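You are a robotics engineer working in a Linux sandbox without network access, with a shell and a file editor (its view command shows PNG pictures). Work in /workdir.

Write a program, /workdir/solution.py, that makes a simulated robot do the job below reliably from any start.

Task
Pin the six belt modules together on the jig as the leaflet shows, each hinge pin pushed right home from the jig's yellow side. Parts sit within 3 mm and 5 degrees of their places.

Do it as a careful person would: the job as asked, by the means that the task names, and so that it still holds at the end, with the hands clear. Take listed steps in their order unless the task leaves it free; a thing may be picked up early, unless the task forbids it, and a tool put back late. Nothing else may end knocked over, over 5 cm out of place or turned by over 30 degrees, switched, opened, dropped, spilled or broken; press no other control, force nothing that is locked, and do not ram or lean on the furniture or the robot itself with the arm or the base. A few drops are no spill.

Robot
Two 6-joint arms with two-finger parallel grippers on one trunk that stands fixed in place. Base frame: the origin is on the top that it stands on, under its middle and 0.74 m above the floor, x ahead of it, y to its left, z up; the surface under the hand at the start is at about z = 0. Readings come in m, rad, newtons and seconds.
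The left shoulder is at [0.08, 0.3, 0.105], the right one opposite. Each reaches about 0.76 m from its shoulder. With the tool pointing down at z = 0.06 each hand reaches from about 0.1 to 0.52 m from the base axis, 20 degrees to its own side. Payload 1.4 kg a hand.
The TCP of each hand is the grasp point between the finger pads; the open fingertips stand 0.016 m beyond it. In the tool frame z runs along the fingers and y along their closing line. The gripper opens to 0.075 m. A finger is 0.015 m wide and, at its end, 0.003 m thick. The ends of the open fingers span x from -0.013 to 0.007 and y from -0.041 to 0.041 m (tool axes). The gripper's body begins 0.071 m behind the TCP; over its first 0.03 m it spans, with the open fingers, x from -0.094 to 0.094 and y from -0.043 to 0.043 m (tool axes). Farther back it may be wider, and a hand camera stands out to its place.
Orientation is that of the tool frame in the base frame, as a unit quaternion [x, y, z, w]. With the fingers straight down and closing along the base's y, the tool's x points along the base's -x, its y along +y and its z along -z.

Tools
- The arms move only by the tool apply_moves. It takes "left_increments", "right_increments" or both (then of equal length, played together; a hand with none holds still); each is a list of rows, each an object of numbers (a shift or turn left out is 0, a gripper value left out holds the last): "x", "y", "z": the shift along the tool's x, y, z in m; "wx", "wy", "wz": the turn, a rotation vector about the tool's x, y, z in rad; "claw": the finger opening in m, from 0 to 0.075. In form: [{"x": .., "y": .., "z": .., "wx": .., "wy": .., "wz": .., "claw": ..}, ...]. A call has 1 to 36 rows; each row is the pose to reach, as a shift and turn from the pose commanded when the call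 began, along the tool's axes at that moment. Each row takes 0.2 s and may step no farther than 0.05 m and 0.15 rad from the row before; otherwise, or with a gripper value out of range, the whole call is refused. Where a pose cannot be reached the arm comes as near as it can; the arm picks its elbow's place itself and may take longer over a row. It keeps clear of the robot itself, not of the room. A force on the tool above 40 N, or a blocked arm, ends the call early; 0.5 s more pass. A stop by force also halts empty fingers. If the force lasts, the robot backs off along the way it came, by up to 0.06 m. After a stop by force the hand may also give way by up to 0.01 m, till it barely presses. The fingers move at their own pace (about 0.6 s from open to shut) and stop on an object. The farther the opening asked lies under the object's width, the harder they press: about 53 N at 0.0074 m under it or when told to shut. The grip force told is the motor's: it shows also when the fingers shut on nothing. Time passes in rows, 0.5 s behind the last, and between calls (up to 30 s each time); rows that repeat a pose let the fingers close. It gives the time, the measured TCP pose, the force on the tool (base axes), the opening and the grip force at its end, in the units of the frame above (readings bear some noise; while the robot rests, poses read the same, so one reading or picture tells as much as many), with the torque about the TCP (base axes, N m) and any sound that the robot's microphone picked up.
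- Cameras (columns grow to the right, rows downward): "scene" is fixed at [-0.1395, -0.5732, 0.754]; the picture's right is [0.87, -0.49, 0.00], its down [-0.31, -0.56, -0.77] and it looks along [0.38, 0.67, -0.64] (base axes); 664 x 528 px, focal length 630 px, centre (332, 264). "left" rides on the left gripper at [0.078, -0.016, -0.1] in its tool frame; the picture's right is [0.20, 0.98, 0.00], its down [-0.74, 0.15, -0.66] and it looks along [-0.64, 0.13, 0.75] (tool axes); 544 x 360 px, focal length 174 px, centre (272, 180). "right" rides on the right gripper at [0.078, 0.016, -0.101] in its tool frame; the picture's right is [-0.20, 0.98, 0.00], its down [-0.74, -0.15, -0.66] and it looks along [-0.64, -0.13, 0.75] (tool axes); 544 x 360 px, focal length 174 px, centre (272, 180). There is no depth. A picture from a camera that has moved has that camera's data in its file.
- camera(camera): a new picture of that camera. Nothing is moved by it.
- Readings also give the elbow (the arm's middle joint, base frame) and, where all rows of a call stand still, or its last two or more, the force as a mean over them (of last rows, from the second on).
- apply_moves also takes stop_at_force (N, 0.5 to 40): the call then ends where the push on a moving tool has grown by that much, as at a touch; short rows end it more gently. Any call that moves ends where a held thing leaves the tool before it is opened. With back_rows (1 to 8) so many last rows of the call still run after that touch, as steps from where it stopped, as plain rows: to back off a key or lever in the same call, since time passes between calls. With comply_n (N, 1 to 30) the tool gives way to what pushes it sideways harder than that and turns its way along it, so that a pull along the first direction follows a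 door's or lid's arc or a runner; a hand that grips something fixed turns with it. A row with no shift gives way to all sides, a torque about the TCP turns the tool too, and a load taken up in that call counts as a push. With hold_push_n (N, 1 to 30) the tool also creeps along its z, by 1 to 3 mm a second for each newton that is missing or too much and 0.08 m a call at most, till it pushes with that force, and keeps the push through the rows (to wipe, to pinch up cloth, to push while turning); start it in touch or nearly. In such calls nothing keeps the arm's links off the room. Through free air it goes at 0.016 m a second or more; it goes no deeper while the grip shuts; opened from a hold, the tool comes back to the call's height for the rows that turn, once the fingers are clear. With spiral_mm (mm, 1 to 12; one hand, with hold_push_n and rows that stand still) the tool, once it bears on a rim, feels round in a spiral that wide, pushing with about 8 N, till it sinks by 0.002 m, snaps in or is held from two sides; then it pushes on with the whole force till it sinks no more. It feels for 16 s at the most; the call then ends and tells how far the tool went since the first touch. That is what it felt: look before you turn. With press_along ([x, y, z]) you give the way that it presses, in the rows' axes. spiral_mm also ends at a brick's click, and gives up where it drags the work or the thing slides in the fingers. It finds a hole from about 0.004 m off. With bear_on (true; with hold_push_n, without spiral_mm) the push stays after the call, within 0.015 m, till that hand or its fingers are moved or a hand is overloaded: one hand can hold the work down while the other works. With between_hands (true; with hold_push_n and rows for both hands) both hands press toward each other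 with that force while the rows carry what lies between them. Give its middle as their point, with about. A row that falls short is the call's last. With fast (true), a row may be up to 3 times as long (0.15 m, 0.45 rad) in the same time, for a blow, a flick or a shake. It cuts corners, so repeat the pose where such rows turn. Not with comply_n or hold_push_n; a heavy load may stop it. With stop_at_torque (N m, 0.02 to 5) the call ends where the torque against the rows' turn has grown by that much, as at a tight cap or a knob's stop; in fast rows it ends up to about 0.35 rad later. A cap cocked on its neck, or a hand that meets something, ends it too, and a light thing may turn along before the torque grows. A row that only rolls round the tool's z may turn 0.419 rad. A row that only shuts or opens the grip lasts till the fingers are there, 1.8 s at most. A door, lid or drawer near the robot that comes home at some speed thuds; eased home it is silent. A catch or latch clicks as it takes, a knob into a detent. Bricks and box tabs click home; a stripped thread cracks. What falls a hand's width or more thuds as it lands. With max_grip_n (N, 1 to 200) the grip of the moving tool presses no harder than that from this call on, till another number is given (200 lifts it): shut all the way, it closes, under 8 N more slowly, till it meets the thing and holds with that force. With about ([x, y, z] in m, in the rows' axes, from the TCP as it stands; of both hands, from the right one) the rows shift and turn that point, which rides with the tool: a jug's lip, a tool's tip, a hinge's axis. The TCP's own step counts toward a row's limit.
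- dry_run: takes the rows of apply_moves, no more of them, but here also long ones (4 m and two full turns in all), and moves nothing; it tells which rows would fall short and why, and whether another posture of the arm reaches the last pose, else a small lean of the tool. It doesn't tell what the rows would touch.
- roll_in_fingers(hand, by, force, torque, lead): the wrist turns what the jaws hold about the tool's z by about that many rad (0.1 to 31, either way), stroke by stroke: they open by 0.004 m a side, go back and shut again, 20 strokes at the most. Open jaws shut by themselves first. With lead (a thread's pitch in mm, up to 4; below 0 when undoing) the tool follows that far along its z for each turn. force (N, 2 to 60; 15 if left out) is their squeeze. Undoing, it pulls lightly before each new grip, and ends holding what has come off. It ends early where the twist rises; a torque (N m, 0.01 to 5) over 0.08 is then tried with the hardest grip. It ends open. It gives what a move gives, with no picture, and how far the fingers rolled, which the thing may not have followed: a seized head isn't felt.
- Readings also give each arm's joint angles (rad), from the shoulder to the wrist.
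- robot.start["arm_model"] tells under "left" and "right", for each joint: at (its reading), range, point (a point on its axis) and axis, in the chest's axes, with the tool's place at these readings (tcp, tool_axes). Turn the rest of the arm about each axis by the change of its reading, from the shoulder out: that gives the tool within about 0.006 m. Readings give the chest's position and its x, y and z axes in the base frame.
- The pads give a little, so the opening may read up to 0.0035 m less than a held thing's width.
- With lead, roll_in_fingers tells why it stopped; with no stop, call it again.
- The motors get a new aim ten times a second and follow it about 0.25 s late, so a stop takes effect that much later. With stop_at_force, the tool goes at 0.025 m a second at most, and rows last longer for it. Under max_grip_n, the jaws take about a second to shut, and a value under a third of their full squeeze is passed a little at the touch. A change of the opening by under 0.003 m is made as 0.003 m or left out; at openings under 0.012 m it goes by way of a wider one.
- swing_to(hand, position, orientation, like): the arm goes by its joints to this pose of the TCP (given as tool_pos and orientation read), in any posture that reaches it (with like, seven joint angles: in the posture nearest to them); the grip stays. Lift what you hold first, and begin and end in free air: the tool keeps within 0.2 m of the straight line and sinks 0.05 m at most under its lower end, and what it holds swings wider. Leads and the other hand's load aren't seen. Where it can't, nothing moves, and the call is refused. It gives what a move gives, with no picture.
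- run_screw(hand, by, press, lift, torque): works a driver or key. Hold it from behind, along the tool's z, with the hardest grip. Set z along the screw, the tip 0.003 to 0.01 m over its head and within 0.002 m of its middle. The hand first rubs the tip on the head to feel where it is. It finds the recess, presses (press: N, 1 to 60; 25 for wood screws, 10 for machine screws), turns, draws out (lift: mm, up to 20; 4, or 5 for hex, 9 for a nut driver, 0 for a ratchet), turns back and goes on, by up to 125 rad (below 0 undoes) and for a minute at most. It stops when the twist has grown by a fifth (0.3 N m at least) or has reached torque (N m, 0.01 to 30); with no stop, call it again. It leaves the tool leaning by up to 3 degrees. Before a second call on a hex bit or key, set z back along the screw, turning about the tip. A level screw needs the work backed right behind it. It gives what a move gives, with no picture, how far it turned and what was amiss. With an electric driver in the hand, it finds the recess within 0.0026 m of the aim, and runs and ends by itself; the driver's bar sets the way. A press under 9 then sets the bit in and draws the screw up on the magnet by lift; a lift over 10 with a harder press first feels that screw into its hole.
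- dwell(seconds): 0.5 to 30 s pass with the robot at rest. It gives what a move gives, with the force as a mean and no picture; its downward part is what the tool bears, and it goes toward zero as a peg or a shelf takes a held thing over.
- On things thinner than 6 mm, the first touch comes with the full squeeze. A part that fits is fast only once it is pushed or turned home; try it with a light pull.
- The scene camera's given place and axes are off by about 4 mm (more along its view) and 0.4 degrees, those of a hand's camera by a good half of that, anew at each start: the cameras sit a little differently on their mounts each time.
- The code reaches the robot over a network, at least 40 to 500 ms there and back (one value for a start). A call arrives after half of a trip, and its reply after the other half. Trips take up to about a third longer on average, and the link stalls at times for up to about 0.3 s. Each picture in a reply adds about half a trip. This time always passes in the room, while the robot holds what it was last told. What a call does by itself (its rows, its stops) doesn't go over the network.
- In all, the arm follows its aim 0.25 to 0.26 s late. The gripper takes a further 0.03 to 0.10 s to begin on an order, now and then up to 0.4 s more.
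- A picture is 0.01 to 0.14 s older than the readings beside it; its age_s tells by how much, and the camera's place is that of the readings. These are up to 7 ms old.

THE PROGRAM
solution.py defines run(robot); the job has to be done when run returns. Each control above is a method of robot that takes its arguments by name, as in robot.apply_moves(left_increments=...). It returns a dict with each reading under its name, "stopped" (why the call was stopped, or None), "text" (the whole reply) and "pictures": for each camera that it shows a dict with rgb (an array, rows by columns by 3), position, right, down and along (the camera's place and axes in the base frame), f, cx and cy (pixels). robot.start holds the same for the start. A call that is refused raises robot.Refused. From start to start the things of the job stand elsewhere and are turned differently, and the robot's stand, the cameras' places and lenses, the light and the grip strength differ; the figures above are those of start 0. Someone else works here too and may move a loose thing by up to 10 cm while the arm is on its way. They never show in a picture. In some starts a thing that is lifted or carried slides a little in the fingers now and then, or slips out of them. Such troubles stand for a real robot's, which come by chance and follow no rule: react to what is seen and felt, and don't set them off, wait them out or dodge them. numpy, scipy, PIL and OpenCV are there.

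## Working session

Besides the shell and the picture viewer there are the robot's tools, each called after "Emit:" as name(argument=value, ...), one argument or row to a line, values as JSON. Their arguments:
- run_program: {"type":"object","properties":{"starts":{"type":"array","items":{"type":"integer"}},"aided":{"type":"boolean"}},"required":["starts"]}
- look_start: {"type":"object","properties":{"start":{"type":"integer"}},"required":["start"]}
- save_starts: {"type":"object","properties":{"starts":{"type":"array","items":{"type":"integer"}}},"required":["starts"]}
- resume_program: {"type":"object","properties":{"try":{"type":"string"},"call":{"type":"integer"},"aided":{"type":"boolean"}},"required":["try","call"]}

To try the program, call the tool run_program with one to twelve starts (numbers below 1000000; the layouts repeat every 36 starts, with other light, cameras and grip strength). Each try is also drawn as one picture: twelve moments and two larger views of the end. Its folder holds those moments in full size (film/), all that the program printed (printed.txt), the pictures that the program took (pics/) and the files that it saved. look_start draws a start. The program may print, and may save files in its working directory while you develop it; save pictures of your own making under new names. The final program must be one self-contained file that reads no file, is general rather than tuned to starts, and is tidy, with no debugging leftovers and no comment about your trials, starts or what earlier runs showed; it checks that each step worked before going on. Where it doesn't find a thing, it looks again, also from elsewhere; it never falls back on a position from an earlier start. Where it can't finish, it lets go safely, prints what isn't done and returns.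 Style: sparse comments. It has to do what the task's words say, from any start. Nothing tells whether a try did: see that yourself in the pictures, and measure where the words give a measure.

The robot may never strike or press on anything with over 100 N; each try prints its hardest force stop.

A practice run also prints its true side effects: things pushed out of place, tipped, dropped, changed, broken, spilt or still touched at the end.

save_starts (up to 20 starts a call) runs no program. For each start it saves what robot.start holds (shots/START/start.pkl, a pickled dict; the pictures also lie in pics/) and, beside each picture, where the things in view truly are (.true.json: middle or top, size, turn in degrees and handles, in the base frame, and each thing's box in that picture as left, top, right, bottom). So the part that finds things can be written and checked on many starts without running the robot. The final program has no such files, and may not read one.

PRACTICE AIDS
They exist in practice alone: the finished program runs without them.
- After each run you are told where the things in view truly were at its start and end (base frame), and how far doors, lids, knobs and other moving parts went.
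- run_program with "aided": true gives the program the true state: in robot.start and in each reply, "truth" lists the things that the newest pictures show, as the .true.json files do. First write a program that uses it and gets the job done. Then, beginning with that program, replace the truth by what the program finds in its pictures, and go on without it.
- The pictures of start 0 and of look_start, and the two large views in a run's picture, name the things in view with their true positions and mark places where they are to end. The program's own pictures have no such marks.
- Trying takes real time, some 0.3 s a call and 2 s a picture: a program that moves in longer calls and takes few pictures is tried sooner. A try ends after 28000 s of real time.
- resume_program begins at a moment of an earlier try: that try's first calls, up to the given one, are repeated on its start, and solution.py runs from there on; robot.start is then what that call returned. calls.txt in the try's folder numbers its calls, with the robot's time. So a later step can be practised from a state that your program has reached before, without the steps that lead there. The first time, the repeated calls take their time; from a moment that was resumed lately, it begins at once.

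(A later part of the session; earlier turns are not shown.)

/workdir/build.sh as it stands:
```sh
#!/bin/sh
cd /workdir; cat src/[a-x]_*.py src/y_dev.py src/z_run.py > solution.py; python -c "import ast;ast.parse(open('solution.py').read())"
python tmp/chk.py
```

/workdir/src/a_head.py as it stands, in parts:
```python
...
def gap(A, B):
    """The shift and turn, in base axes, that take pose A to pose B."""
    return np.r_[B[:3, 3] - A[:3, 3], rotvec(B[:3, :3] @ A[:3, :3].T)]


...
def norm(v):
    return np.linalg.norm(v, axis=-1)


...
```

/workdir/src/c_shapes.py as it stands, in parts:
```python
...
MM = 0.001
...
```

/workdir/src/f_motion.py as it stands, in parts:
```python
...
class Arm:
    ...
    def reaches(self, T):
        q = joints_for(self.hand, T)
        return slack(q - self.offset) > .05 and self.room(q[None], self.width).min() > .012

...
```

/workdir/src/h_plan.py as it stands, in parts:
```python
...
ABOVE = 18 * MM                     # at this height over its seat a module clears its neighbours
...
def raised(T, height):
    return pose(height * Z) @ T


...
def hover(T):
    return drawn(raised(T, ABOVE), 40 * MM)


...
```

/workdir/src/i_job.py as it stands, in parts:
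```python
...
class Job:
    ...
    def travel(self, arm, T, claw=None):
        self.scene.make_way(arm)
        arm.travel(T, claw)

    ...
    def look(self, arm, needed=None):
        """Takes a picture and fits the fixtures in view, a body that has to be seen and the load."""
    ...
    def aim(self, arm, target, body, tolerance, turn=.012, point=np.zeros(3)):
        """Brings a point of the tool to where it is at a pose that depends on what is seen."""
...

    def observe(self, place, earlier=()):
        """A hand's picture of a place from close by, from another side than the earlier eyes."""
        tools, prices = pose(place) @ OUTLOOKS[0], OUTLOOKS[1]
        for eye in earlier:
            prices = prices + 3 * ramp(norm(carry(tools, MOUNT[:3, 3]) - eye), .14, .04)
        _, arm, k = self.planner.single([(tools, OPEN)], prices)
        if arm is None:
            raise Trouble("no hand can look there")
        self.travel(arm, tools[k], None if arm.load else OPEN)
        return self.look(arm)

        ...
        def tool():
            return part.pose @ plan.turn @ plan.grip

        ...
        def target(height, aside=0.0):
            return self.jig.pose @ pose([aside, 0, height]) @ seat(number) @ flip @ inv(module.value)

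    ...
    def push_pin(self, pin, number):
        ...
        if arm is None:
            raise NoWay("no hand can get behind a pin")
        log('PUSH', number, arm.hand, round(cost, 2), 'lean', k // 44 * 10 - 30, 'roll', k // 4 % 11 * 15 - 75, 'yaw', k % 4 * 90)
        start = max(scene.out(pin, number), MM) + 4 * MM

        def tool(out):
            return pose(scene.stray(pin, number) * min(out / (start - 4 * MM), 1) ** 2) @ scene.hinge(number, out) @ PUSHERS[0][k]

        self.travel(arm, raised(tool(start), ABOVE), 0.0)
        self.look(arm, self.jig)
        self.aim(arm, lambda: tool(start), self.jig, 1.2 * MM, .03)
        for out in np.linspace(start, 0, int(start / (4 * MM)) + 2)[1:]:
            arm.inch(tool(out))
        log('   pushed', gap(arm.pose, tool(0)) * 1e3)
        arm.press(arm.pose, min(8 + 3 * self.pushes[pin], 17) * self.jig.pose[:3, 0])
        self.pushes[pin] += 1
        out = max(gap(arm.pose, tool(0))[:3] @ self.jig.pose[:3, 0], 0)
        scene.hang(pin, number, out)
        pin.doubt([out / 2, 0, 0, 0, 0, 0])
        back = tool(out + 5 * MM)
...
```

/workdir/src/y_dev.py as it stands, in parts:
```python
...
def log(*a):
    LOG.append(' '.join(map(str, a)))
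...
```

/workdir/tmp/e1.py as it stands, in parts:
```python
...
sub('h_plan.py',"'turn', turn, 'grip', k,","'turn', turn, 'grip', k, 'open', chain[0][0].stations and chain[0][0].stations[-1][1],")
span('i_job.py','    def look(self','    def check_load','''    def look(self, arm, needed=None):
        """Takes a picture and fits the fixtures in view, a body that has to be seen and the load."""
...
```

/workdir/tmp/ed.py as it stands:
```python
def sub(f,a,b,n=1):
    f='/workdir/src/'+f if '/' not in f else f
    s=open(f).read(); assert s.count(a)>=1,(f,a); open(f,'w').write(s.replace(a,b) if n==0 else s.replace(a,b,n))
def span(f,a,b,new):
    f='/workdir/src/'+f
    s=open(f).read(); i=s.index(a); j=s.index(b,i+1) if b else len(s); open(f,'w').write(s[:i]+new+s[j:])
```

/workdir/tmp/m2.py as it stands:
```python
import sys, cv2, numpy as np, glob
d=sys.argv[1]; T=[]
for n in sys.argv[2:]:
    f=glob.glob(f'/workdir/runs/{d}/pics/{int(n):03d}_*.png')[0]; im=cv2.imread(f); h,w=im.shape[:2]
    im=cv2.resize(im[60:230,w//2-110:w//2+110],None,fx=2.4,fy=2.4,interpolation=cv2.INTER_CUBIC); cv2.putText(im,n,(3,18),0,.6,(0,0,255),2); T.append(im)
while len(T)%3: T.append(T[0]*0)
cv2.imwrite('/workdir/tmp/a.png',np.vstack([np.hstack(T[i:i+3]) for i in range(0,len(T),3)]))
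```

```bash
cd /workdir; awk '/CHECKPOINT pin 2/{f=1} f' runs/048_start1037/log.txt | grep -v '^      \[[0-9]*\] 4 ok' | cut -c1-170 | head -150
```

```text
CHECKPOINT pin 2 is not home 156
   route left 0.25 0.0
   route right 0 0.07
   route right 0 0.07
   route left 0 0.0
   route left 0 0.0
   route left 0 0.0
   route left 0 0.15
   route left 0 0.0
PLAN 4 [263.   44.4  20.7] left 3.47 turn 3 grip 5 open 0.024 variant 10 rest None []
   route left 0.25 0.15
      [161] jig ok s0.90 [-0.6  0.4  0.4  0.9  7.6  0.7]
      [161] rack ok s0.88 [-0.1  0.9 -0.2  0.2  0.1 -0. ]
      [163] jig ok s0.92 [ 1.1 -0.4  0.4 -0.5  1.7 -1.4]
      [163] rack ok s0.91 [ 0.   0.6 -0.3  0.3  0.   0. ]
   miss [ 1.6 -0.2  0.4 -2.5 -2.4  5.4]
      [165] jig ok s0.92 [ 0.7  0.2  0.3  0.  -0.   0.6]
      [165] rack ok s0.91 [ 0.3  0.3 -0.1  0.3 -0.2 -0.3]
   miss [-0.7 -0.   0.   0.6 -0.5  2.2]
      [170] jig ok s0.92 [-0.3 -0.2 -0.1 -1.2  0.9 -1. ]
      [170] rack ok s0.91 [-0.3  0.6 -0.3  0.   0.5  0.6]
   at part [-1.1  0.4 -0.4  3.   3.2  1.4]
   width 0.0104
      [173] jig ok s0.90 [-0.1 -0.2  0.6  0.3  1.1  1.6]
      [173] rack ok s0.88 [-0.2  0.8 -0.  -0.   0.4  0.1]
   load 0.82 0.88 0.31
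   route left 0.25 0.21
      [175] jig ok s0.92 [ 0.3 -1.2 -0.6 -6.8 -0.4  0.9]
   load 0.71 0.8 0.94
      [177] jig ok s0.93 [-2.2 -1.1  0.5 -1.9  3.6  4.2]
   load 0.71 0.68 0.46
   miss [-0.8  0.5 -0.2  1.6  3.7 -2.3]
   fed 56 [-0.6 -0.5  0.2]
   fed 53 [-0.4  0.1 -0.2]
   fed 49 [1.2 0.1 0.1]
   fed 45 [-0.2  0.1  0.1]
   fed 41 [ 0.2 -0.1 -0.2]
   fed 37 [ 1.1 -0.3  0.2]
   fed 33 [-1.1 -0.6  0.1]
   fed 30 [ 1.1 -0.7  0.6]
   fed 26 [-0.7 -0.8  0.6]
   fed 22 [-1.2  0.3  0.3]
      [188] jig ok s0.92 [ 0.1 -1.7  1.1 -1.1 -0.4 -2. ]
   load 0.83 0.84 0.32
   fed to 20.821648707509745
      [191] jig ok s0.91 [-0.4 -0.5  0.4 -1.6  0.6  1.8]
   pin out 20.050991941790887 1.0 [ 0.   0.2 -0.7]
   route left 0.25 0.07
   route right 0 0.06
PUSH 1 right 0.38 lean 10 roll 45 yaw 90
   route right 0.25 0.07
      [196] jig ok s0.81 [-14.4  -0.9  19.7  10.    6.2 -12.2]
      [198] jig ok s0.78 [ -5.  -11.5  16.9  13.6  10.5  10.2]
   miss [-13.7   4.1  -5.1   2.5  26.8  32.2]
      [200] jig ok s0.77 [ -2.8 -12.7  16.2  11.7   9.4  12.4]
   miss [-12.1   3.8  -4.1   7.1  24.8  26.7]
      [202] jig ok s0.78 [ -2.7 -11.2  16.1  12.5  13.3  12. ]
   miss [-11.2   3.4  -3.    4.3  27.3  26.8]
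      [204] jig ok s0.77 [ -2.7 -10.8  15.   10.9  10.3  13.5]
   miss [-4.8  1.2 -1.3 -1.  11.  11.4]
      [206] jig ok s0.76 [ -2.1 -10.3  13.7   9.7  10.5  14. ]
   miss [-0.4 -1.7  0.5 -7.   3.   3.9]
      [208] jig ok s0.72 [ -0.1 -13.   17.5   8.3   8.5  18.4]
   miss [ 15.5  -4.6   1.9  -3.2 -38.3 -37.8]
   pushed [  7.5  -1.    1.4   2.9 -18.5 -20.3]
      [220] jig ok s0.72 [-4.  -9.4 13.6 18.2 10.8 11.1]
      [220] 4 FAIL s0.00 
   pin out 11.931997967234182 0.0 [ 0.  -0.  -0.5]
TROUBLE pin 2 is not home a pin is not in its hinge
   !! 222 apply_moves None {'right hand out of reach, approached as far as the arm can': 'row 1 (row 1: the arm would meet the other arm; short by 0.004 m and 0.017 rad)'
   route right 0.25 0.15
   route left 0 0.0
   route left 0.25 0.0
      [227] jig ok s0.85 [  3.9   3.2  -1.2   2.9 -25.6   1.9]
   route left 0 0.0
   route left 0.25 0.0
      [229] jig ok s0.84 [  6.   -5.4   4.1   2.4 -27.3  -3.6]
   pin? [180.5 297.1  14.3] 0.85
   found pin [206.9 291.5  22.6] [ 90.  -18.5  39.5] None
   FOUND 4 [206.9 291.5  22.6] yaw -102 pitch 23 truth hinge pin [204. 293.  29.] -95.0 [0.007, 0.052]
CHECKPOINT pin 2 is not home 230
   route left 0 0.11
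   route left 0 0.0
   route left 0 0.0
   route left 0 0.11
   route left 0 0.0
   route left 0 0.0
   route left 0 0.25
PLAN 4 [262.    0.   20.7] left 3.88 turn 3 grip 5 open 0.024 variant 10 rest None []
   route left 0.25 0.0
      [233] jig ok s0.86 [-1.  -0.7  1.   1.3  4.6 -1.4]
      [233] rack ok s0.87 [-0.3  2.3 -0.1  0.   1.3  0.5]
      [235] jig ok s0.90 [ 1.2 -0.4  0.2 -1.2  2.2 -0.7]
      [235] rack ok s0.91 [ 0.1  1.3 -0.5  0.5  0.7  0.3]
   miss [-0.4 -0.3  0.5 -1.4  3.1  2.5]
      [237] jig ok s0.91 [ 0.4 -0.3  0.2 -0.5  1.1 -1. ]
      [237] rack ok s0.90 [ 0.2  1.  -0.5  0.6  0.4  0.1]
   at part [-0.7  0.4 -0.1 -3.5  2.2  2.7]
   width 0.0104
      [240] jig ok s0.86 [-0.7 -0.9  0.5  0.   0.5  0.8]
      [240] rack ok s0.86 [-0.6  1.3  0.3 -0.2  0.9  0.3]
   load 0.8 0.81 0.31
   route left 0.25 0.21
      [242] jig ok s0.93 [ 0.6 -1.7 -1.1 -6.5 -0.5  0.7]
   load 0.63 0.77 0.5
      [244] jig ok s0.92 [-0.7 -0.4  0.7 -1.8  2.2  2.3]
   load 0.69 0.74 0.13
   miss [-0.7  0.6  0.3  3.   2.7 -0.9]
   fed 56 [ 2.4 -1.   0.2]
   fed 53 [ 5.  -1.9  0.3]
      [247] jig ok s0.93 [ 0.8 -0.4  0.6  0.   0.1 -0.3]
   load 0.6 0.68 0.17
   fed to 57.77820939818759
      [250] jig ok s0.92 [-2.  -1.1  0.3 -1.3  2.2  5.1]
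   load 0.68 0.79 0.28
   miss [ 0.1  0.1  0.4 -1.4  3.5 -3.1]
   fed 57 [ 2.6 -1.9  0.6]
   fed 53 [ 2.6 -1.6  0. ]
   fed 49 [ 6.  -2.6  0.2]
      [254] jig ok s0.93 [ 2.3 -0.1  0.9  0.5 -1.9 -3. ]
   load 0.67 0.74 0.7
   fed to 56.01018922207104
      [257] jig ok s0.92 [-0.8 -0.7  0.3 -1.5  0.6  2.1]
   load 0.69 0.72 0.39
   miss [-1.1 -0.3 -0.5  1.3  6.4 -8. ]
   fed 56 [-0.  -0.1 -2.2]
   fed 51 [ 3.8 -1.4 -1.9]
   fed 47 [ 7.4 -3.5 -0.8]
      [261] jig ok s0.93 [ 1.6 -0.6  0.1  0.8  0.6 -2.5]
   load 0.7 0.71 0.24
   fed to 54.78333816934908
      [264] jig ok s0.92 [ 0.3 -0.5 -0.5 -2.1  0.5  0.4]
   load 0.61 0.67 0.19
   miss [-0.1 -0.2 -0.6  0.9  1.4 -4.1]
   fed 57 [ 2.2 -1.8  1.3]
   fed 53 [ 2.8 -2.5  2.6]
   fed 49 [ 4.9 -2.2  2.9]
      [268] jig ok s0.92 [ 0.2 -0.1  1.2  0.6  0.5  0.5]
   load 0.63 0.74 0.21
   fed to 54.55842478481262
TROUBLE pin 2 is not home a pin does not find its hole
CHECKPOINT pin 2 is not home 270
   route left 0 0.07
   route left 0 0.05
   route left 0 0.07
   route left 0 0.07
   route left 0 0.07
   route left 0 0.11
   route left 0 0.18
   route left 0 0.0
```

```bash
cd /workdir && python - <<'E'
import sys; sys.path.insert(0,'tmp')
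from ed import *
sub('i_job.py','''        self.travel(arm, raised(tool(start), ABOVE), 0.0)
        self.look(arm, self.jig)
        self.aim(arm, lambda: tool(start), self.jig, 1.2 * MM, .03)
''','''        self.approach(arm, lambda: raised(tool(start), ABOVE), 0.0)
        self.aim(arm, lambda: tool(start), self.jig, 1.2 * MM, .03)
''')
sub('i_job.py','''    def observe(self, place, earlier=()):
''','''    def approach(self, arm, target, claw):
        """Goes to a pose by the jig; a hand that comes from afar first takes its bearings from further back."""
        if norm(gap(arm.pose, target())[:3]) > .1 and arm.reaches(hover(target())):
            self.travel(arm, hover(target()), claw)
            self.look(arm, self.jig)
            log('   bearings', gap(arm.pose, hover(target())) * 1e3)
        self.travel(arm, target(), claw)
        self.look(arm, self.jig)
        log('   approached', gap(arm.pose, target()) * 1e3)
        if norm(gap(arm.pose, target())[:3]) > 6 * MM:
            self.aim(arm, target, self.jig, 3 * MM, .04)

    def observe(self, place, earlier=()):
''')
E
cat tmp/p2.py; cat src/z_run.py; ls runs/048_start1037/ck_*; grep -n "TROUBLE\|FOUND\|CHECKPOINT" runs/048_start1037/log.txt | tail -22 | cut -c1-170
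```

```text
exec(open('/workdir/tmp/ck.py').read())
import sys,time
run=sys.argv[1]
_settle=settle
def settle(chains,patience=80):
    r=_settle(chains,patience)
    if r[1] and len(r[1][0])>1:
        for ways,way in zip(sum(r[1],[]),r[2]):
            arm=ways.scene.arms[way[0]]
            if not ways.stations: continue
            qs=np.array([joints_for(arm.hand,t[way[1:]]) for t,_ in ways.stations])
            print('   ',arm.hand,tuple(map(int,way)),round(ways.costs[way],2),'slack',np.round(slack(qs-arm.bias.value).min(),2),np.round(qs[-1]*100),'room',np.array([arm.room(q[None],w,alone=True,ignore=ways.scene.pins)[:,0] for q,(_,w) in zip(qs,ways.stations)]).min(0)*1e3)
    return r
for n in sys.argv[2:]:
    job=job_at(run,n); t=time.time()
    name,step,number=[s for s in job.todo() if s[1]][0]
    job.take=job.feed_pin=job.seat_module=job.push_pin=job.set_down=lambda *a: (_ for _ in ()).throw(End())
    try: step(number)
    except End: pass
    except Trouble as w: print('T',w)
    print(n,name,round(time.time()-t,1))

RESUME = None
def run(robot):
    if RESUME: robot, job = resumed(robot, *RESUME)
    else: robot = Recorder(robot); job = Job(robot)
    try:
        if RESUME: job.start = lambda: None
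        try:
            job.work()
        except Trouble as why:
            print("Stopped:", why)
        job.finish()
        print('troubles', sum(l.startswith('TROUBLE') for l in LOG), 'odd', sum('!!' in l for l in LOG), 'calls', len(robot.log))
    finally: robot.dump()
runs/048_start1037/ck_110.pkl
runs/048_start1037/ck_124.pkl
runs/048_start1037/ck_156.pkl
runs/048_start1037/ck_19.pkl
runs/048_start1037/ck_230.pkl
runs/048_start1037/ck_270.pkl
runs/048_start1037/ck_277.pkl
runs/048_start1037/ck_324.pkl
runs/048_start1037/ck_36.pkl
runs/048_start1037/ck_371.pkl
runs/048_start1037/ck_426.pkl
runs/048_start1037/ck_478.pkl
runs/048_start1037/ck_492.pkl
runs/048_start1037/ck_508.pkl
runs/048_start1037/ck_515.pkl
runs/048_start1037/ck_517.pkl
runs/048_start1037/ck_55.pkl
runs/048_start1037/ck_74.pkl
runs/048_start1037/ck_93.pkl
179:CHECKPOINT module 6 is not on the jig 110
203:CHECKPOINT module 6 is not on the jig 124
289:CHECKPOINT pin 2 is not home 156
366:TROUBLE pin 2 is not home a pin is not in its hinge
377:   FOUND 4 [206.9 291.5  22.6] yaw -102 pitch 23 truth hinge pin [204. 293.  29.] -95.0 [0.007, 0.052]
378:CHECKPOINT pin 2 is not home 230
458:TROUBLE pin 2 is not home a pin does not find its hole
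459:CHECKPOINT pin 2 is not home 270
474:CHECKPOINT pin 2 is not home 277
536:CHECKPOINT pin 1 is not home 324
600:CHECKPOINT pin 3 is not home 371
678:CHECKPOINT pin 4 is not home 426
748:CHECKPOINT pin 5 is not home 478
765:TROUBLE pin 5 is not home something is not where it was
775:   FOUND 4 [202.  280.5   6.2] yaw -77 pitch 3 truth hinge pin [200. 282.   8.] -75.0 [-0.001, 0.017]
776:CHECKPOINT pin 5 is not home 492
793:TROUBLE pin 5 is not home the left arm fell short: out of reach
794:CHECKPOINT pin 5 is not home 508
801:TROUBLE pin 5 is not home no hand can bring a part to its place
832:CHECKPOINT pin 5 is not home 515
839:TROUBLE pin 5 is not home no hand can bring a part to its place
840:CHECKPOINT the belt is not checked 517
```

```bash
cd /workdir && ./build.sh && sed -n 748,840p runs/048_start1037/log.txt | cut -c1-220 | grep -v "route"; cat tmp/ck.py; timeout 500 python tmp/p2.py 048_start1037 492 508 515 2>&1 | tail -20
```

```text
CHECKPOINT pin 5 is not home 478
PLAN 4 [207.1 291.9  22.5] right 17.76 turn 5 grip 70 open 0.024 variant 0 rest [150.   68.2   0. ] [(0, 0, 23), (0, 7, 23)]
      [483] jig ok s0.70 [ -9.2 -18.2  21.1  28.4  -9.1  -7.2]
      [483] 4 FAIL s0.00 [-0. -0.  0. -0. -0.  0.]
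      [483] 4 FAIL s0.00 [-0. -0.  0. -0. -0.  0.]
TROUBLE pin 5 is not home something is not where it was
      [489] jig ok s0.89 [-3.8 -1.6 -2.   3.4 -2.1 -1.8]
      [491] jig ok s0.90 [ 0.9 -1.4  1.  -0.2 -2.8 -1.8]
   pin? [174.8 274.5   4.7] 0.8
   found pin [202.  280.5   6.2] [97.3 22.7  4.7] None
   FOUND 4 [202.  280.5   6.2] yaw -77 pitch 3 truth hinge pin [200. 282.   8.] -75.0 [-0.001, 0.017]
CHECKPOINT pin 5 is not home 492
PLAN 4 [202.  280.5   6.2] left 20.99 turn 10 grip 64 open 0.013000000000000001 variant 23 rest None []
      [496] jig ok s0.91 [-0.6 -4.   0.6 -0.1 -0.5 -2.3]
      [496] 4 ok s0.78 [ 0.  0. -0.  0. -0. -0.]
      [498] jig ok s0.89 [-1.3 -1.8  1.7 -2.4 -0.4 -0. ]
      [498] 4 ok s0.70 [ 0.  0. -0.  0.  0.  0.]
   miss [ 0.4  0.6  0.3  5.5 -9.  -0.8]
   !! 500 apply_moves None {'left hand out of reach, approached as far as the arm can': "row 1 (row 1: the arm would meet the robot's body; short by 0.007 m and 0.017 rad)"}
TROUBLE pin 5 is not home the left arm fell short: out of reach
CHECKPOINT pin 5 is not home 508
TROUBLE pin 5 is not home no hand can bring a part to its place
      [511] jig ok s0.89 [-2.  -4.3 -0.6  3.6 -1.7  0.1]
      [511] 1 ok s0.86 
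   seated 0.8567466757094077 [  0.4   0.2   0.1   8.3 -14.6  20.1]
      [511] 4 ok s0.82 
   pin out -1.2228853042191845 1.0 [ 0.  -0.5 -0.4]
      [511] 2 ok s0.86 
   seated 0.8645121094602851 [ 1.   0.3 -0.6  7.6 -1.5 -4.5]
      [511] 4 ok s0.85 
   pin out -0.12177769921287163 0.9948216 [ 0.  -0.4 -0. ]
      [513] jig ok s0.89 [-0.9 -1.8  0.1  1.   1.3  0.4]
      [513] 1 ok s0.90 
   seated 0.9011960431875637 [-0.1 -0.1  0.  -7.3  0.8 20.5]
      [513] 4 ok s0.84 
   pin out -0.20212210266190578 1.0 [-0.  -0.7 -0.3]
      [513] 1 ok s0.90 
   seated 0.9028292712128764 [  0.   -0.2   0.  -22.2  14.9  20. ]
      [513] 4 ok s0.80 
   pin out -0.6886988827797536 1.0 [-0.  -0.5 -0. ]
      [515] jig ok s0.85 [  4.7   2.5  -6.5  -2.6 -21.    1.7]
      [515] rack ok s0.91 [ 0.1  0.1 -0.2 -0.4  0.5  2.2]
      [515] 2 ok s0.87 
   seated 0.8705208372256749 [ 0.4 -0.9 -0.8 -7.2 -1.3 20. ]
      [515] 1 ok s0.88 
   seated 0.8842250533681111 [  0.2   0.    0.3 -17.2  -2.4   7.8]
CHECKPOINT pin 5 is not home 515
TROUBLE pin 5 is not home no hand can bring a part to its place
CHECKPOINT the belt is not checked 517
"""offline job from a checkpoint, with a robot that accepts every dry run"""
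exec(open('/workdir/tmp/lib.py').read())
exec(open('/workdir/src/y_dev.py').read().split('_view = Scene.view')[0])
log=print
def job_at(run,n):
    L=pickle.load(open(f'/workdir/runs/{run}/log.pkl','rb'))
    class R:
        Refused=KeyError; start=unpack(L[0][2])
        def dry_run(**k): return {'text':'ok'}
        def apply_moves(**k): raise End()
    job=Job(R); set_state(job.scene,pickle.load(open(f'/workdir/runs/{run}/ck_{n}.pkl','rb'))[1])
    def go(arm,path,*a,**k): arm.assume(path[-1]-(arm.q-arm.read),arm.width); arm.latest=arm.read,arm.width; arm.command=tool_pose(arm.hand,arm.read)
    Arm.go=go
    return job
    left (0, 10, 64) 20.02 slack 0.38 [ 12. -52. 262.  86. 163.  34.] room [4.1 0.5 3.6]
    left (0, 23, 64) 0.52 slack 0.35 [ 75. -11. 221. 106. 179.  72.] room [39.2  2.2 69.4]
    left (0, 10, 64) 20.02 slack 0.38 [ 12. -52. 262.  86. 163.  34.] room [4.1 0.5 3.6]
    left (0, 23, 64) 0.52 slack 0.35 [ 75. -11. 221. 106. 179.  72.] room [39.2  2.2 69.4]
PLAN 4 [202.  280.5   6.2] left 20.54 turn 10 grip 64 open 0.013000000000000001 variant 23 rest None []
492 pin 5 is not home 15.7
   route left 0 0.22
   route left 0 0.11
   route left 0 0.25
   route left 0 0.25
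   route left 0 0.1
T no hand can bring a part to its place
508 pin 5 is not home 4.4
   route left 0 0.0
   route left 0 0.0
   route left 0 0.0
   route left 0 0.0
   route left 0 0.0
T no hand can bring a part to its place
515 pin 5 is not home 3.1
```

```bash
cd /workdir && sed -i "s/^RESUME = None/RESUME = ('048_start1037', '156')/" src/z_run.py && ./build.sh && sed -i "s/^RESUME = .*/RESUME = None/" src/z_run.py
```

```text
(no output)
```

Emit:
resume_program(
  try="048_start1037",
  call=156,
  aided=true,
)

```text
start 1037: the program ran to its end; ended at 866 s after 276 calls; force stops 0; side effects: none; picture: runs/049_start1037/film.png
truly, at the start (base frame, m): belt module middle [0.131, 0.438, 0.008], turned -115.0 degrees; flight module middle [0.314, 0.608, 0.022], turned -178.0 degrees; belt module middle [0.403, 0.472, 0.008], turned -60.0 degrees; belt module middle [0.254, 0.521, 0.008], turned -126.0 degrees; flight module middle [0.172, 0.681, 0.022], turned -53.0 degrees; belt module middle [0.536, 0.555, 0.008], turned -88.0 degrees; hinge pin middle [0.267, 0.047, 0.021], turned -90.0 degrees; hinge pin middle [0.267, 0.002, 0.021], turned -90.0 degrees; hinge pin middle [0.267, -0.039, 0.021], turned -90.0 degrees; hinge pin middle [0.267, -0.084, 0.021], turned -90.0 degrees; hinge pin middle [0.267, -0.125, 0.021], turned -90.0 degrees
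truly, at the end (base frame, m): belt module middle [0.255, 0.269, 0.044], turned 91.0 degrees; flight module middle [0.255, 0.193, 0.058], turned 92.0 degrees; belt module middle [0.255, 0.231, 0.044], turned 91.0 degrees; belt module middle [0.255, 0.345, 0.044], turned 92.0 degrees; flight module middle [0.255, 0.307, 0.058], turned 91.0 degrees; belt module middle [0.255, 0.155, 0.044], turned 91.0 degrees; hinge pin middle [0.249, 0.25, 0.044], turned -89.0 degrees; hinge pin middle [0.25, 0.212, 0.044], turned -88.0 degrees; hinge pin middle [0.25, 0.174, 0.044], turned -88.0 degrees
The belt is pinned.
troubles 0 odd 0 calls 277
```

```bash
cd /workdir; grep -A14 "^PUSH" runs/049_start1037/log.txt | grep "PUSH\|bearings\|approached\|miss\|pushed\|pin out\|jig" | cut -c1-130; uptime; ps aux --sort=-%cpu | head -5 | cut -c1-200
```

```text
PUSH 1 right 0.4 lean 10 roll 45 yaw 90
      [190] jig ok s0.77 [-12.4  -1.6  16.2  15.7   7.  -14.1]
   bearings [-16.3   2.3   7.7  23.4  15.8  -1.4]
      [192] jig ok s0.79 [ -4.7 -10.5  15.1  11.8   3.2   7. ]
   approached [-0.4 -0.1 -0.8  4.  -2.2 -2.2]
      [194] jig ok s0.79 [ -2.6 -10.5  14.3   9.3   8.1  15.1]
   miss [ 1.3  0.9  0.3  1.2 -0.1  0.1]
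      [196] jig ok s0.78 [ -0.4 -13.2  17.3  10.2   9.8  13.8]
   miss [ 1.7 -0.6 -1.3  3.2 -3.4 -3.1]
      [198] jig ok s0.78 [ -3.1 -11.   14.5   9.9  11.2  12. ]
   miss [-0.8 -0.4  0.1  1.  -1.9  0.9]
   pushed [-0.6 -0.7 -0.7  2.4 -0.5 -1.5]
      [210] jig ok s0.70 [ -1.1 -11.7  10.8  30.6  12.6   3.8]
PUSH 0 left 0.24 lean 10 roll -30 yaw 90
      [245] jig ok s0.91 [-0.7  3.3 -0.7 -3.6 -5.7 -5.4]
   approached [ 0.1 -0.2  0.1  7.6 -4.4 -9.9]
      [247] jig ok s0.91 [-0.8  2.   0.7 -2.8 -1.3 -0. ]
   miss [-0.6  0.5 -0.2  3.6 -2.4 -1.8]
   pushed [-0.9 -0.3  0.1 -3.8  2.3  2.1]
      [259] jig ok s0.91 [ 0.2  1.  -2.5  2.7  0.8 -1.5]
   pin out -0.9099188363315136 1.0 [-0.  -0.4 -0.1]
PUSH 2 left 0.33 lean 0 roll 0 yaw 270
      [297] jig ok s0.89 [-0.9 -3.3  0.8 -0.3  2.1  1.9]
   bearings [ 0.8 -0.9  0.2  1.1  3.3 -6.4]
      [299] jig ok s0.87 [ 2.8 -3.   1.8 -0.6  0.7 -1.3]
   approached [-1.3  0.8  0.8 -0.1  3.   3.6]
      [301] jig ok s0.88 [ 1.6 -2.6  0.8 -1.7  1.4  0.8]
   miss [-0.9 -0.4  0.2  2.1  2.6 -1.9]
   pushed [  1.2  -0.9  -0.  -11.3 -11.3  -0.7]
      [313] jig ok s0.88 [ 0.9 -1.1  0.9  0.3  1.1  2. ]
   pin out -0.9985322747670666 0.9945009 [-0.  -0.3  0.1]
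PUSH 3 left 0.2 lean 10 roll 30 yaw 270
      [357] jig ok s0.89 [-3.  -1.5  3.7 -6.   4.9  4.8]
   approached [-0.4 -0.2 -0.7  4.4 10.5 -3.7]
      [359] jig ok s0.87 [ 3.   0.7 -0.1 -1.6  0.6 -0.8]
   miss [-0.   0.6 -0.9 -0.4 -3.1  8.7]
   pushed [-1.5  0.8  0.2  0.   3.8 -2. ]
      [371] jig ok s0.90 [ 1.7 -2.3  0.6 -0.7 -0.7 -0.2]
   pin out 0.08581588797154649 0.9962814 [-0.  -0.3 -0.1]
PUSH 4 left 0.14 lean 10 roll 15 yaw 270
      [411] jig ok s0.90 [-0.7  1.7  1.7 -5.8  4.4  3.4]
   approached [ 0.4  1.5  0.7  4.3  6.3 -5.6]
      [413] jig ok s0.90 [ 2.4  0.7 -0.4 -0.7  0.5  0.3]
   miss [-0.1 -0.3  0.1 -2.3  0.7  3.3]
   pushed [-0.2  0.3 -0.  -0.8 -1.6 -1.2]
      [425] jig ok s0.88 [ 2.8  0.5 -1.1  1.8  0.   1.9]
   pin out -0.11928118310861047 0.9981086 [-0.  -0.5  0. ]
      [427] jig ok s0.90 [-0.6 -3.6 -0.8  3.1 -3.1 -1.7]
 19:05:29 up 18:28,  0 users,  load average: 0.05, 0.07, 0.15
USER       PID %CPU %MEM    VSZ   RSS TTY      STAT START   TIME COMMAND
root         1  0.5  0.3  68360 15888 ?        S<Ll 00:37   5:53 /process_api --firecracker-init --addr 0.0.0.0:2024 --max-ws-buffer-size 32768 --block-local-connections --log-vsock-port 5002 --contro
root     12946  0.4  0.0      0     0 ?        I    14:40   1:17 [kdamond.0]
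root        43  0.0  0.0      0     0 ?        SN   00:37   0:13 [khugepaged]
```

```bash
cd /workdir && for r in 046_start1031 047_start1045; do echo $r; ls runs/$r/pics | grep png | sed 's/.png//' | tr '\n' ' ' | sed 's/_left/L/g;s/_right/R/g;s/_scene/S/g'; echo; done; grep -l "met something" runs/0[34]*/log.txt | head; grep -B14 "met something" $(grep -l "met something" runs/04*/log.txt runs/03[678]*/log.txt| head -4) | grep -v route | cut -c1-190
```

```text
046_start1031
000L 000R 000S 007L 009L 012L 016R 018R 021R 023S 027L 030L 035L 037L 040L 042L 048L 052L 055L 060L 064L 067L 069L 072L 074L 080L 083L 085L 090L 092L 095L 097L 103L 105L 108L 112L 114L 117L 119L 121L 124L 126L 128L 134L 136L 139L 143L 145L 148L 153L 159R 162R 166R 168R 171R 173R 175R 180R 183R 185R 187R 191R 193R 195R 200R 203R 206R 208R 219R 223R 226R 228R 241R 248L 250L 262R 264R 265S 268R 271R 273R 276R 278R 280R 282R 284R 296R 299R 302R 304R 317R 324L 326L 331L 334L 337L 339L 350L 353L 356L 358L 371L 377R 379R 381R 384R 386R 388R 390R 399R 403R 406R 408R 422R 426R 428R 432R 435R 437R 439R 450R 454R 457R 459R 471R 473R 475R 477R 
047_start1045
000L 000R 000S 007L 009L 012L 016R 018R 021R 023S 027L 030L 035L 037L 040L 046L 049L 051L 056L 059L 061L 064L 070L 073L 075L 080L 083L 085L 088L 090L 096L 098L 101L 105L 108L 110L 112L 115L 117L 119L 125L 128L 130L 138L 140L 143L 145L 153L 155L 157L 162L 164L 166L 169L 171L 173L 175L 178L 183L 185L 188L 190L 195R 197R 199R 202R 205R 207R 218R 222R 225R 227R 240R 247L 249L 261R 263R 264S 267R 269R 272R 275R 277R 279R 281R 283R 295R 298R 301R 303R 316R 323L 325L 330L 333L 336L 338L 340L 351L 354L 357L 359L 362L 374L 380R 382R 384R 387R 389R 391R 393R 403R 406R 409R 411R 424R 428R 430R 432R 435R 437R 439R 441R 446R 449R 455R 458R 469R 472R 475R 477R 489R 491R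 493R 495R 
runs/041_start365/log.txt
      [568] jig ok s0.80 [-10.8  -0.8   8.5  10.4  17.9  -1.8]
   miss [ 0.6  0.  -0.2  1.2 -1.7 -0.1]
   pushed [-0.6 -0.7 -0.2 -4.  -3.8 -1.5]
      [580] jig ok s0.79 [-8.4  5.2  5.1 13.1 17.7 -2.9]
      [580] 4 ok s0.79 
   pin out -0.02654477856423032 0.9942519 [ 0.  -0.1 -0.2]
CHECKPOINT pin 3 is not home 580
PLAN 4 [ 219.2 -503.4   15.3] right 0.69 turn 3 grip 14 open 0.024 variant 5 rest None []
      [584] rack ok s0.85 [  3.4   3.    2.8  -0.5 -11.8   0.9]
      [584] 4 ok s0.55 [ 0.  -0.2 -0.2  0.1  0.2  0.1]
      [584] 4 ok s0.71 [ 0.1 -0.2 -0.1  0.1  0.2  0.1]
      [586] rack ok s0.84 [ 1.3  2.2 -0.4 -1.5 -2.   3.7]
      [586] 4 ok s0.67 [ 0.  -0.  -0.1  0.1  0.1  0. ]
   miss [-1.3 -0.6 -0.6  0.6 -9.9  1.6]
TROUBLE pin 3 is not home the fingers met something beside a part
```

```bash
cd /workdir && python tmp/m2.py 046_start1031 241 248 250 262 264 268; cp tmp/a.png tmp/b.png; python tmp/m2.py 047_start1045 247 249 261 263 267 269; python - <<'E'
import cv2,numpy as np
cv2.imwrite('/workdir/tmp/a.png',cv2.resize(np.vstack([cv2.imread('/workdir/tmp/b.png'),cv2.imread('/workdir/tmp/a.png')]),None,fx=.8,fy=.8,interpolation=cv2.INTER_AREA))
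E
```

```text
(no output)
```

View /workdir/tmp/a.png

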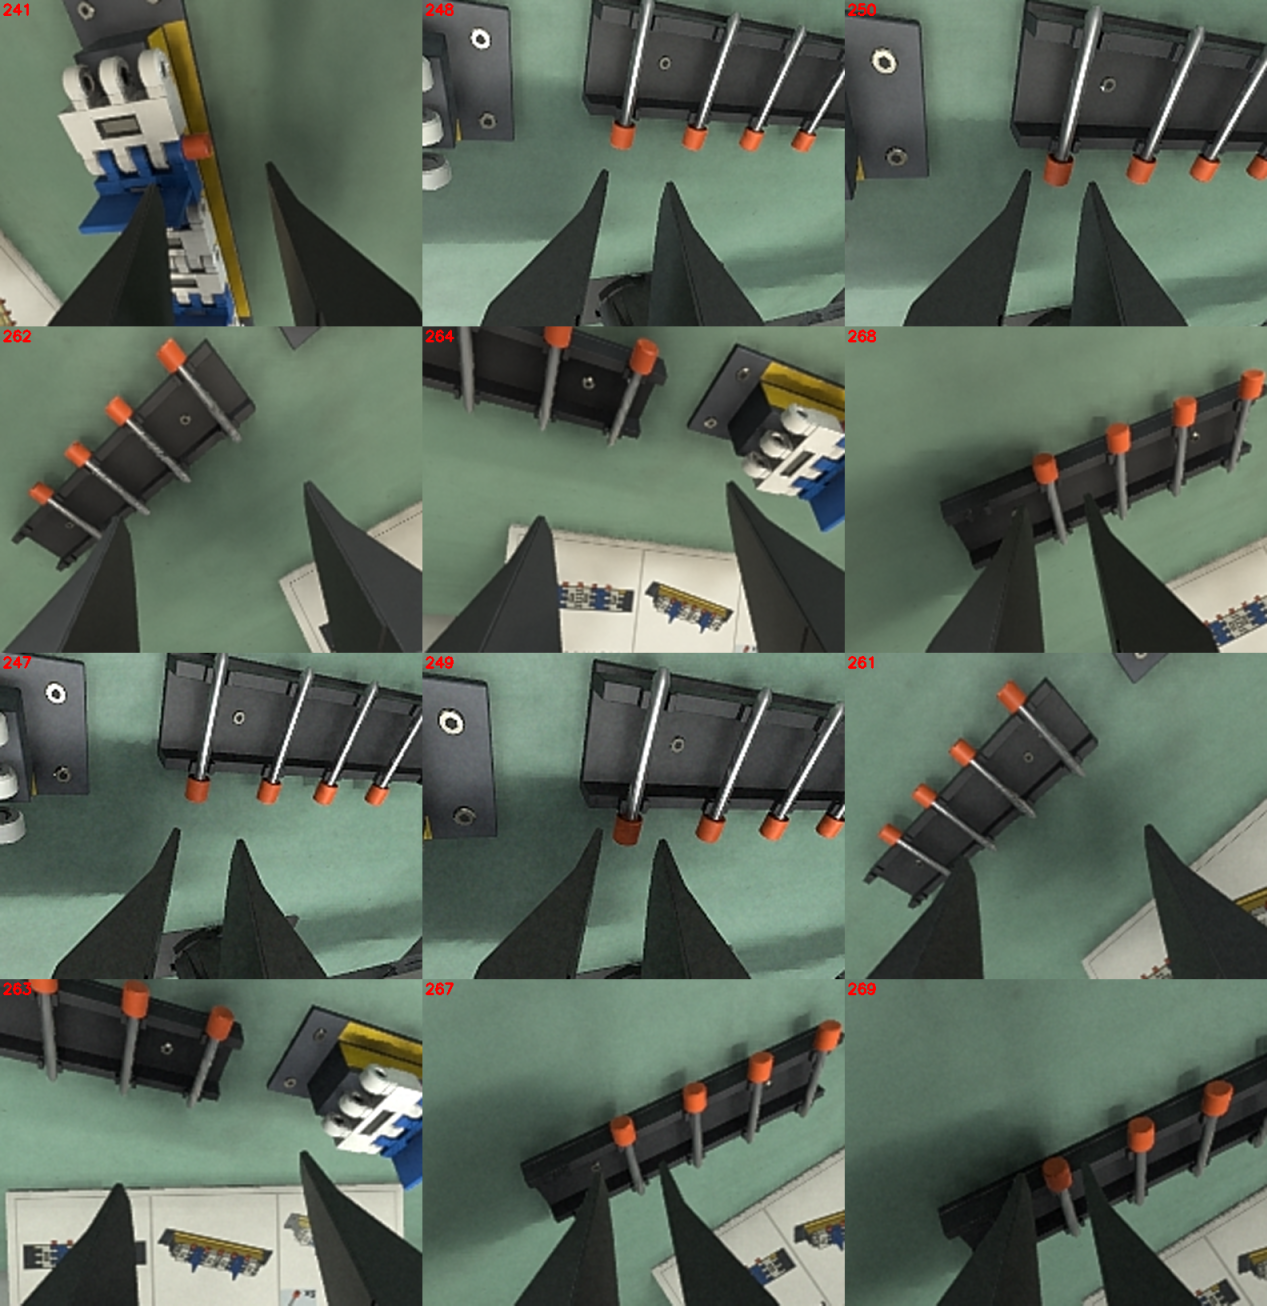

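```bash
cd /workdir && ./build.sh && grep -n "^RESUME\|^STEAL\|^DROP" solution.py
```

```text
2229:DROP = None
2244:STEAL = 0
2263:RESUME = None
```

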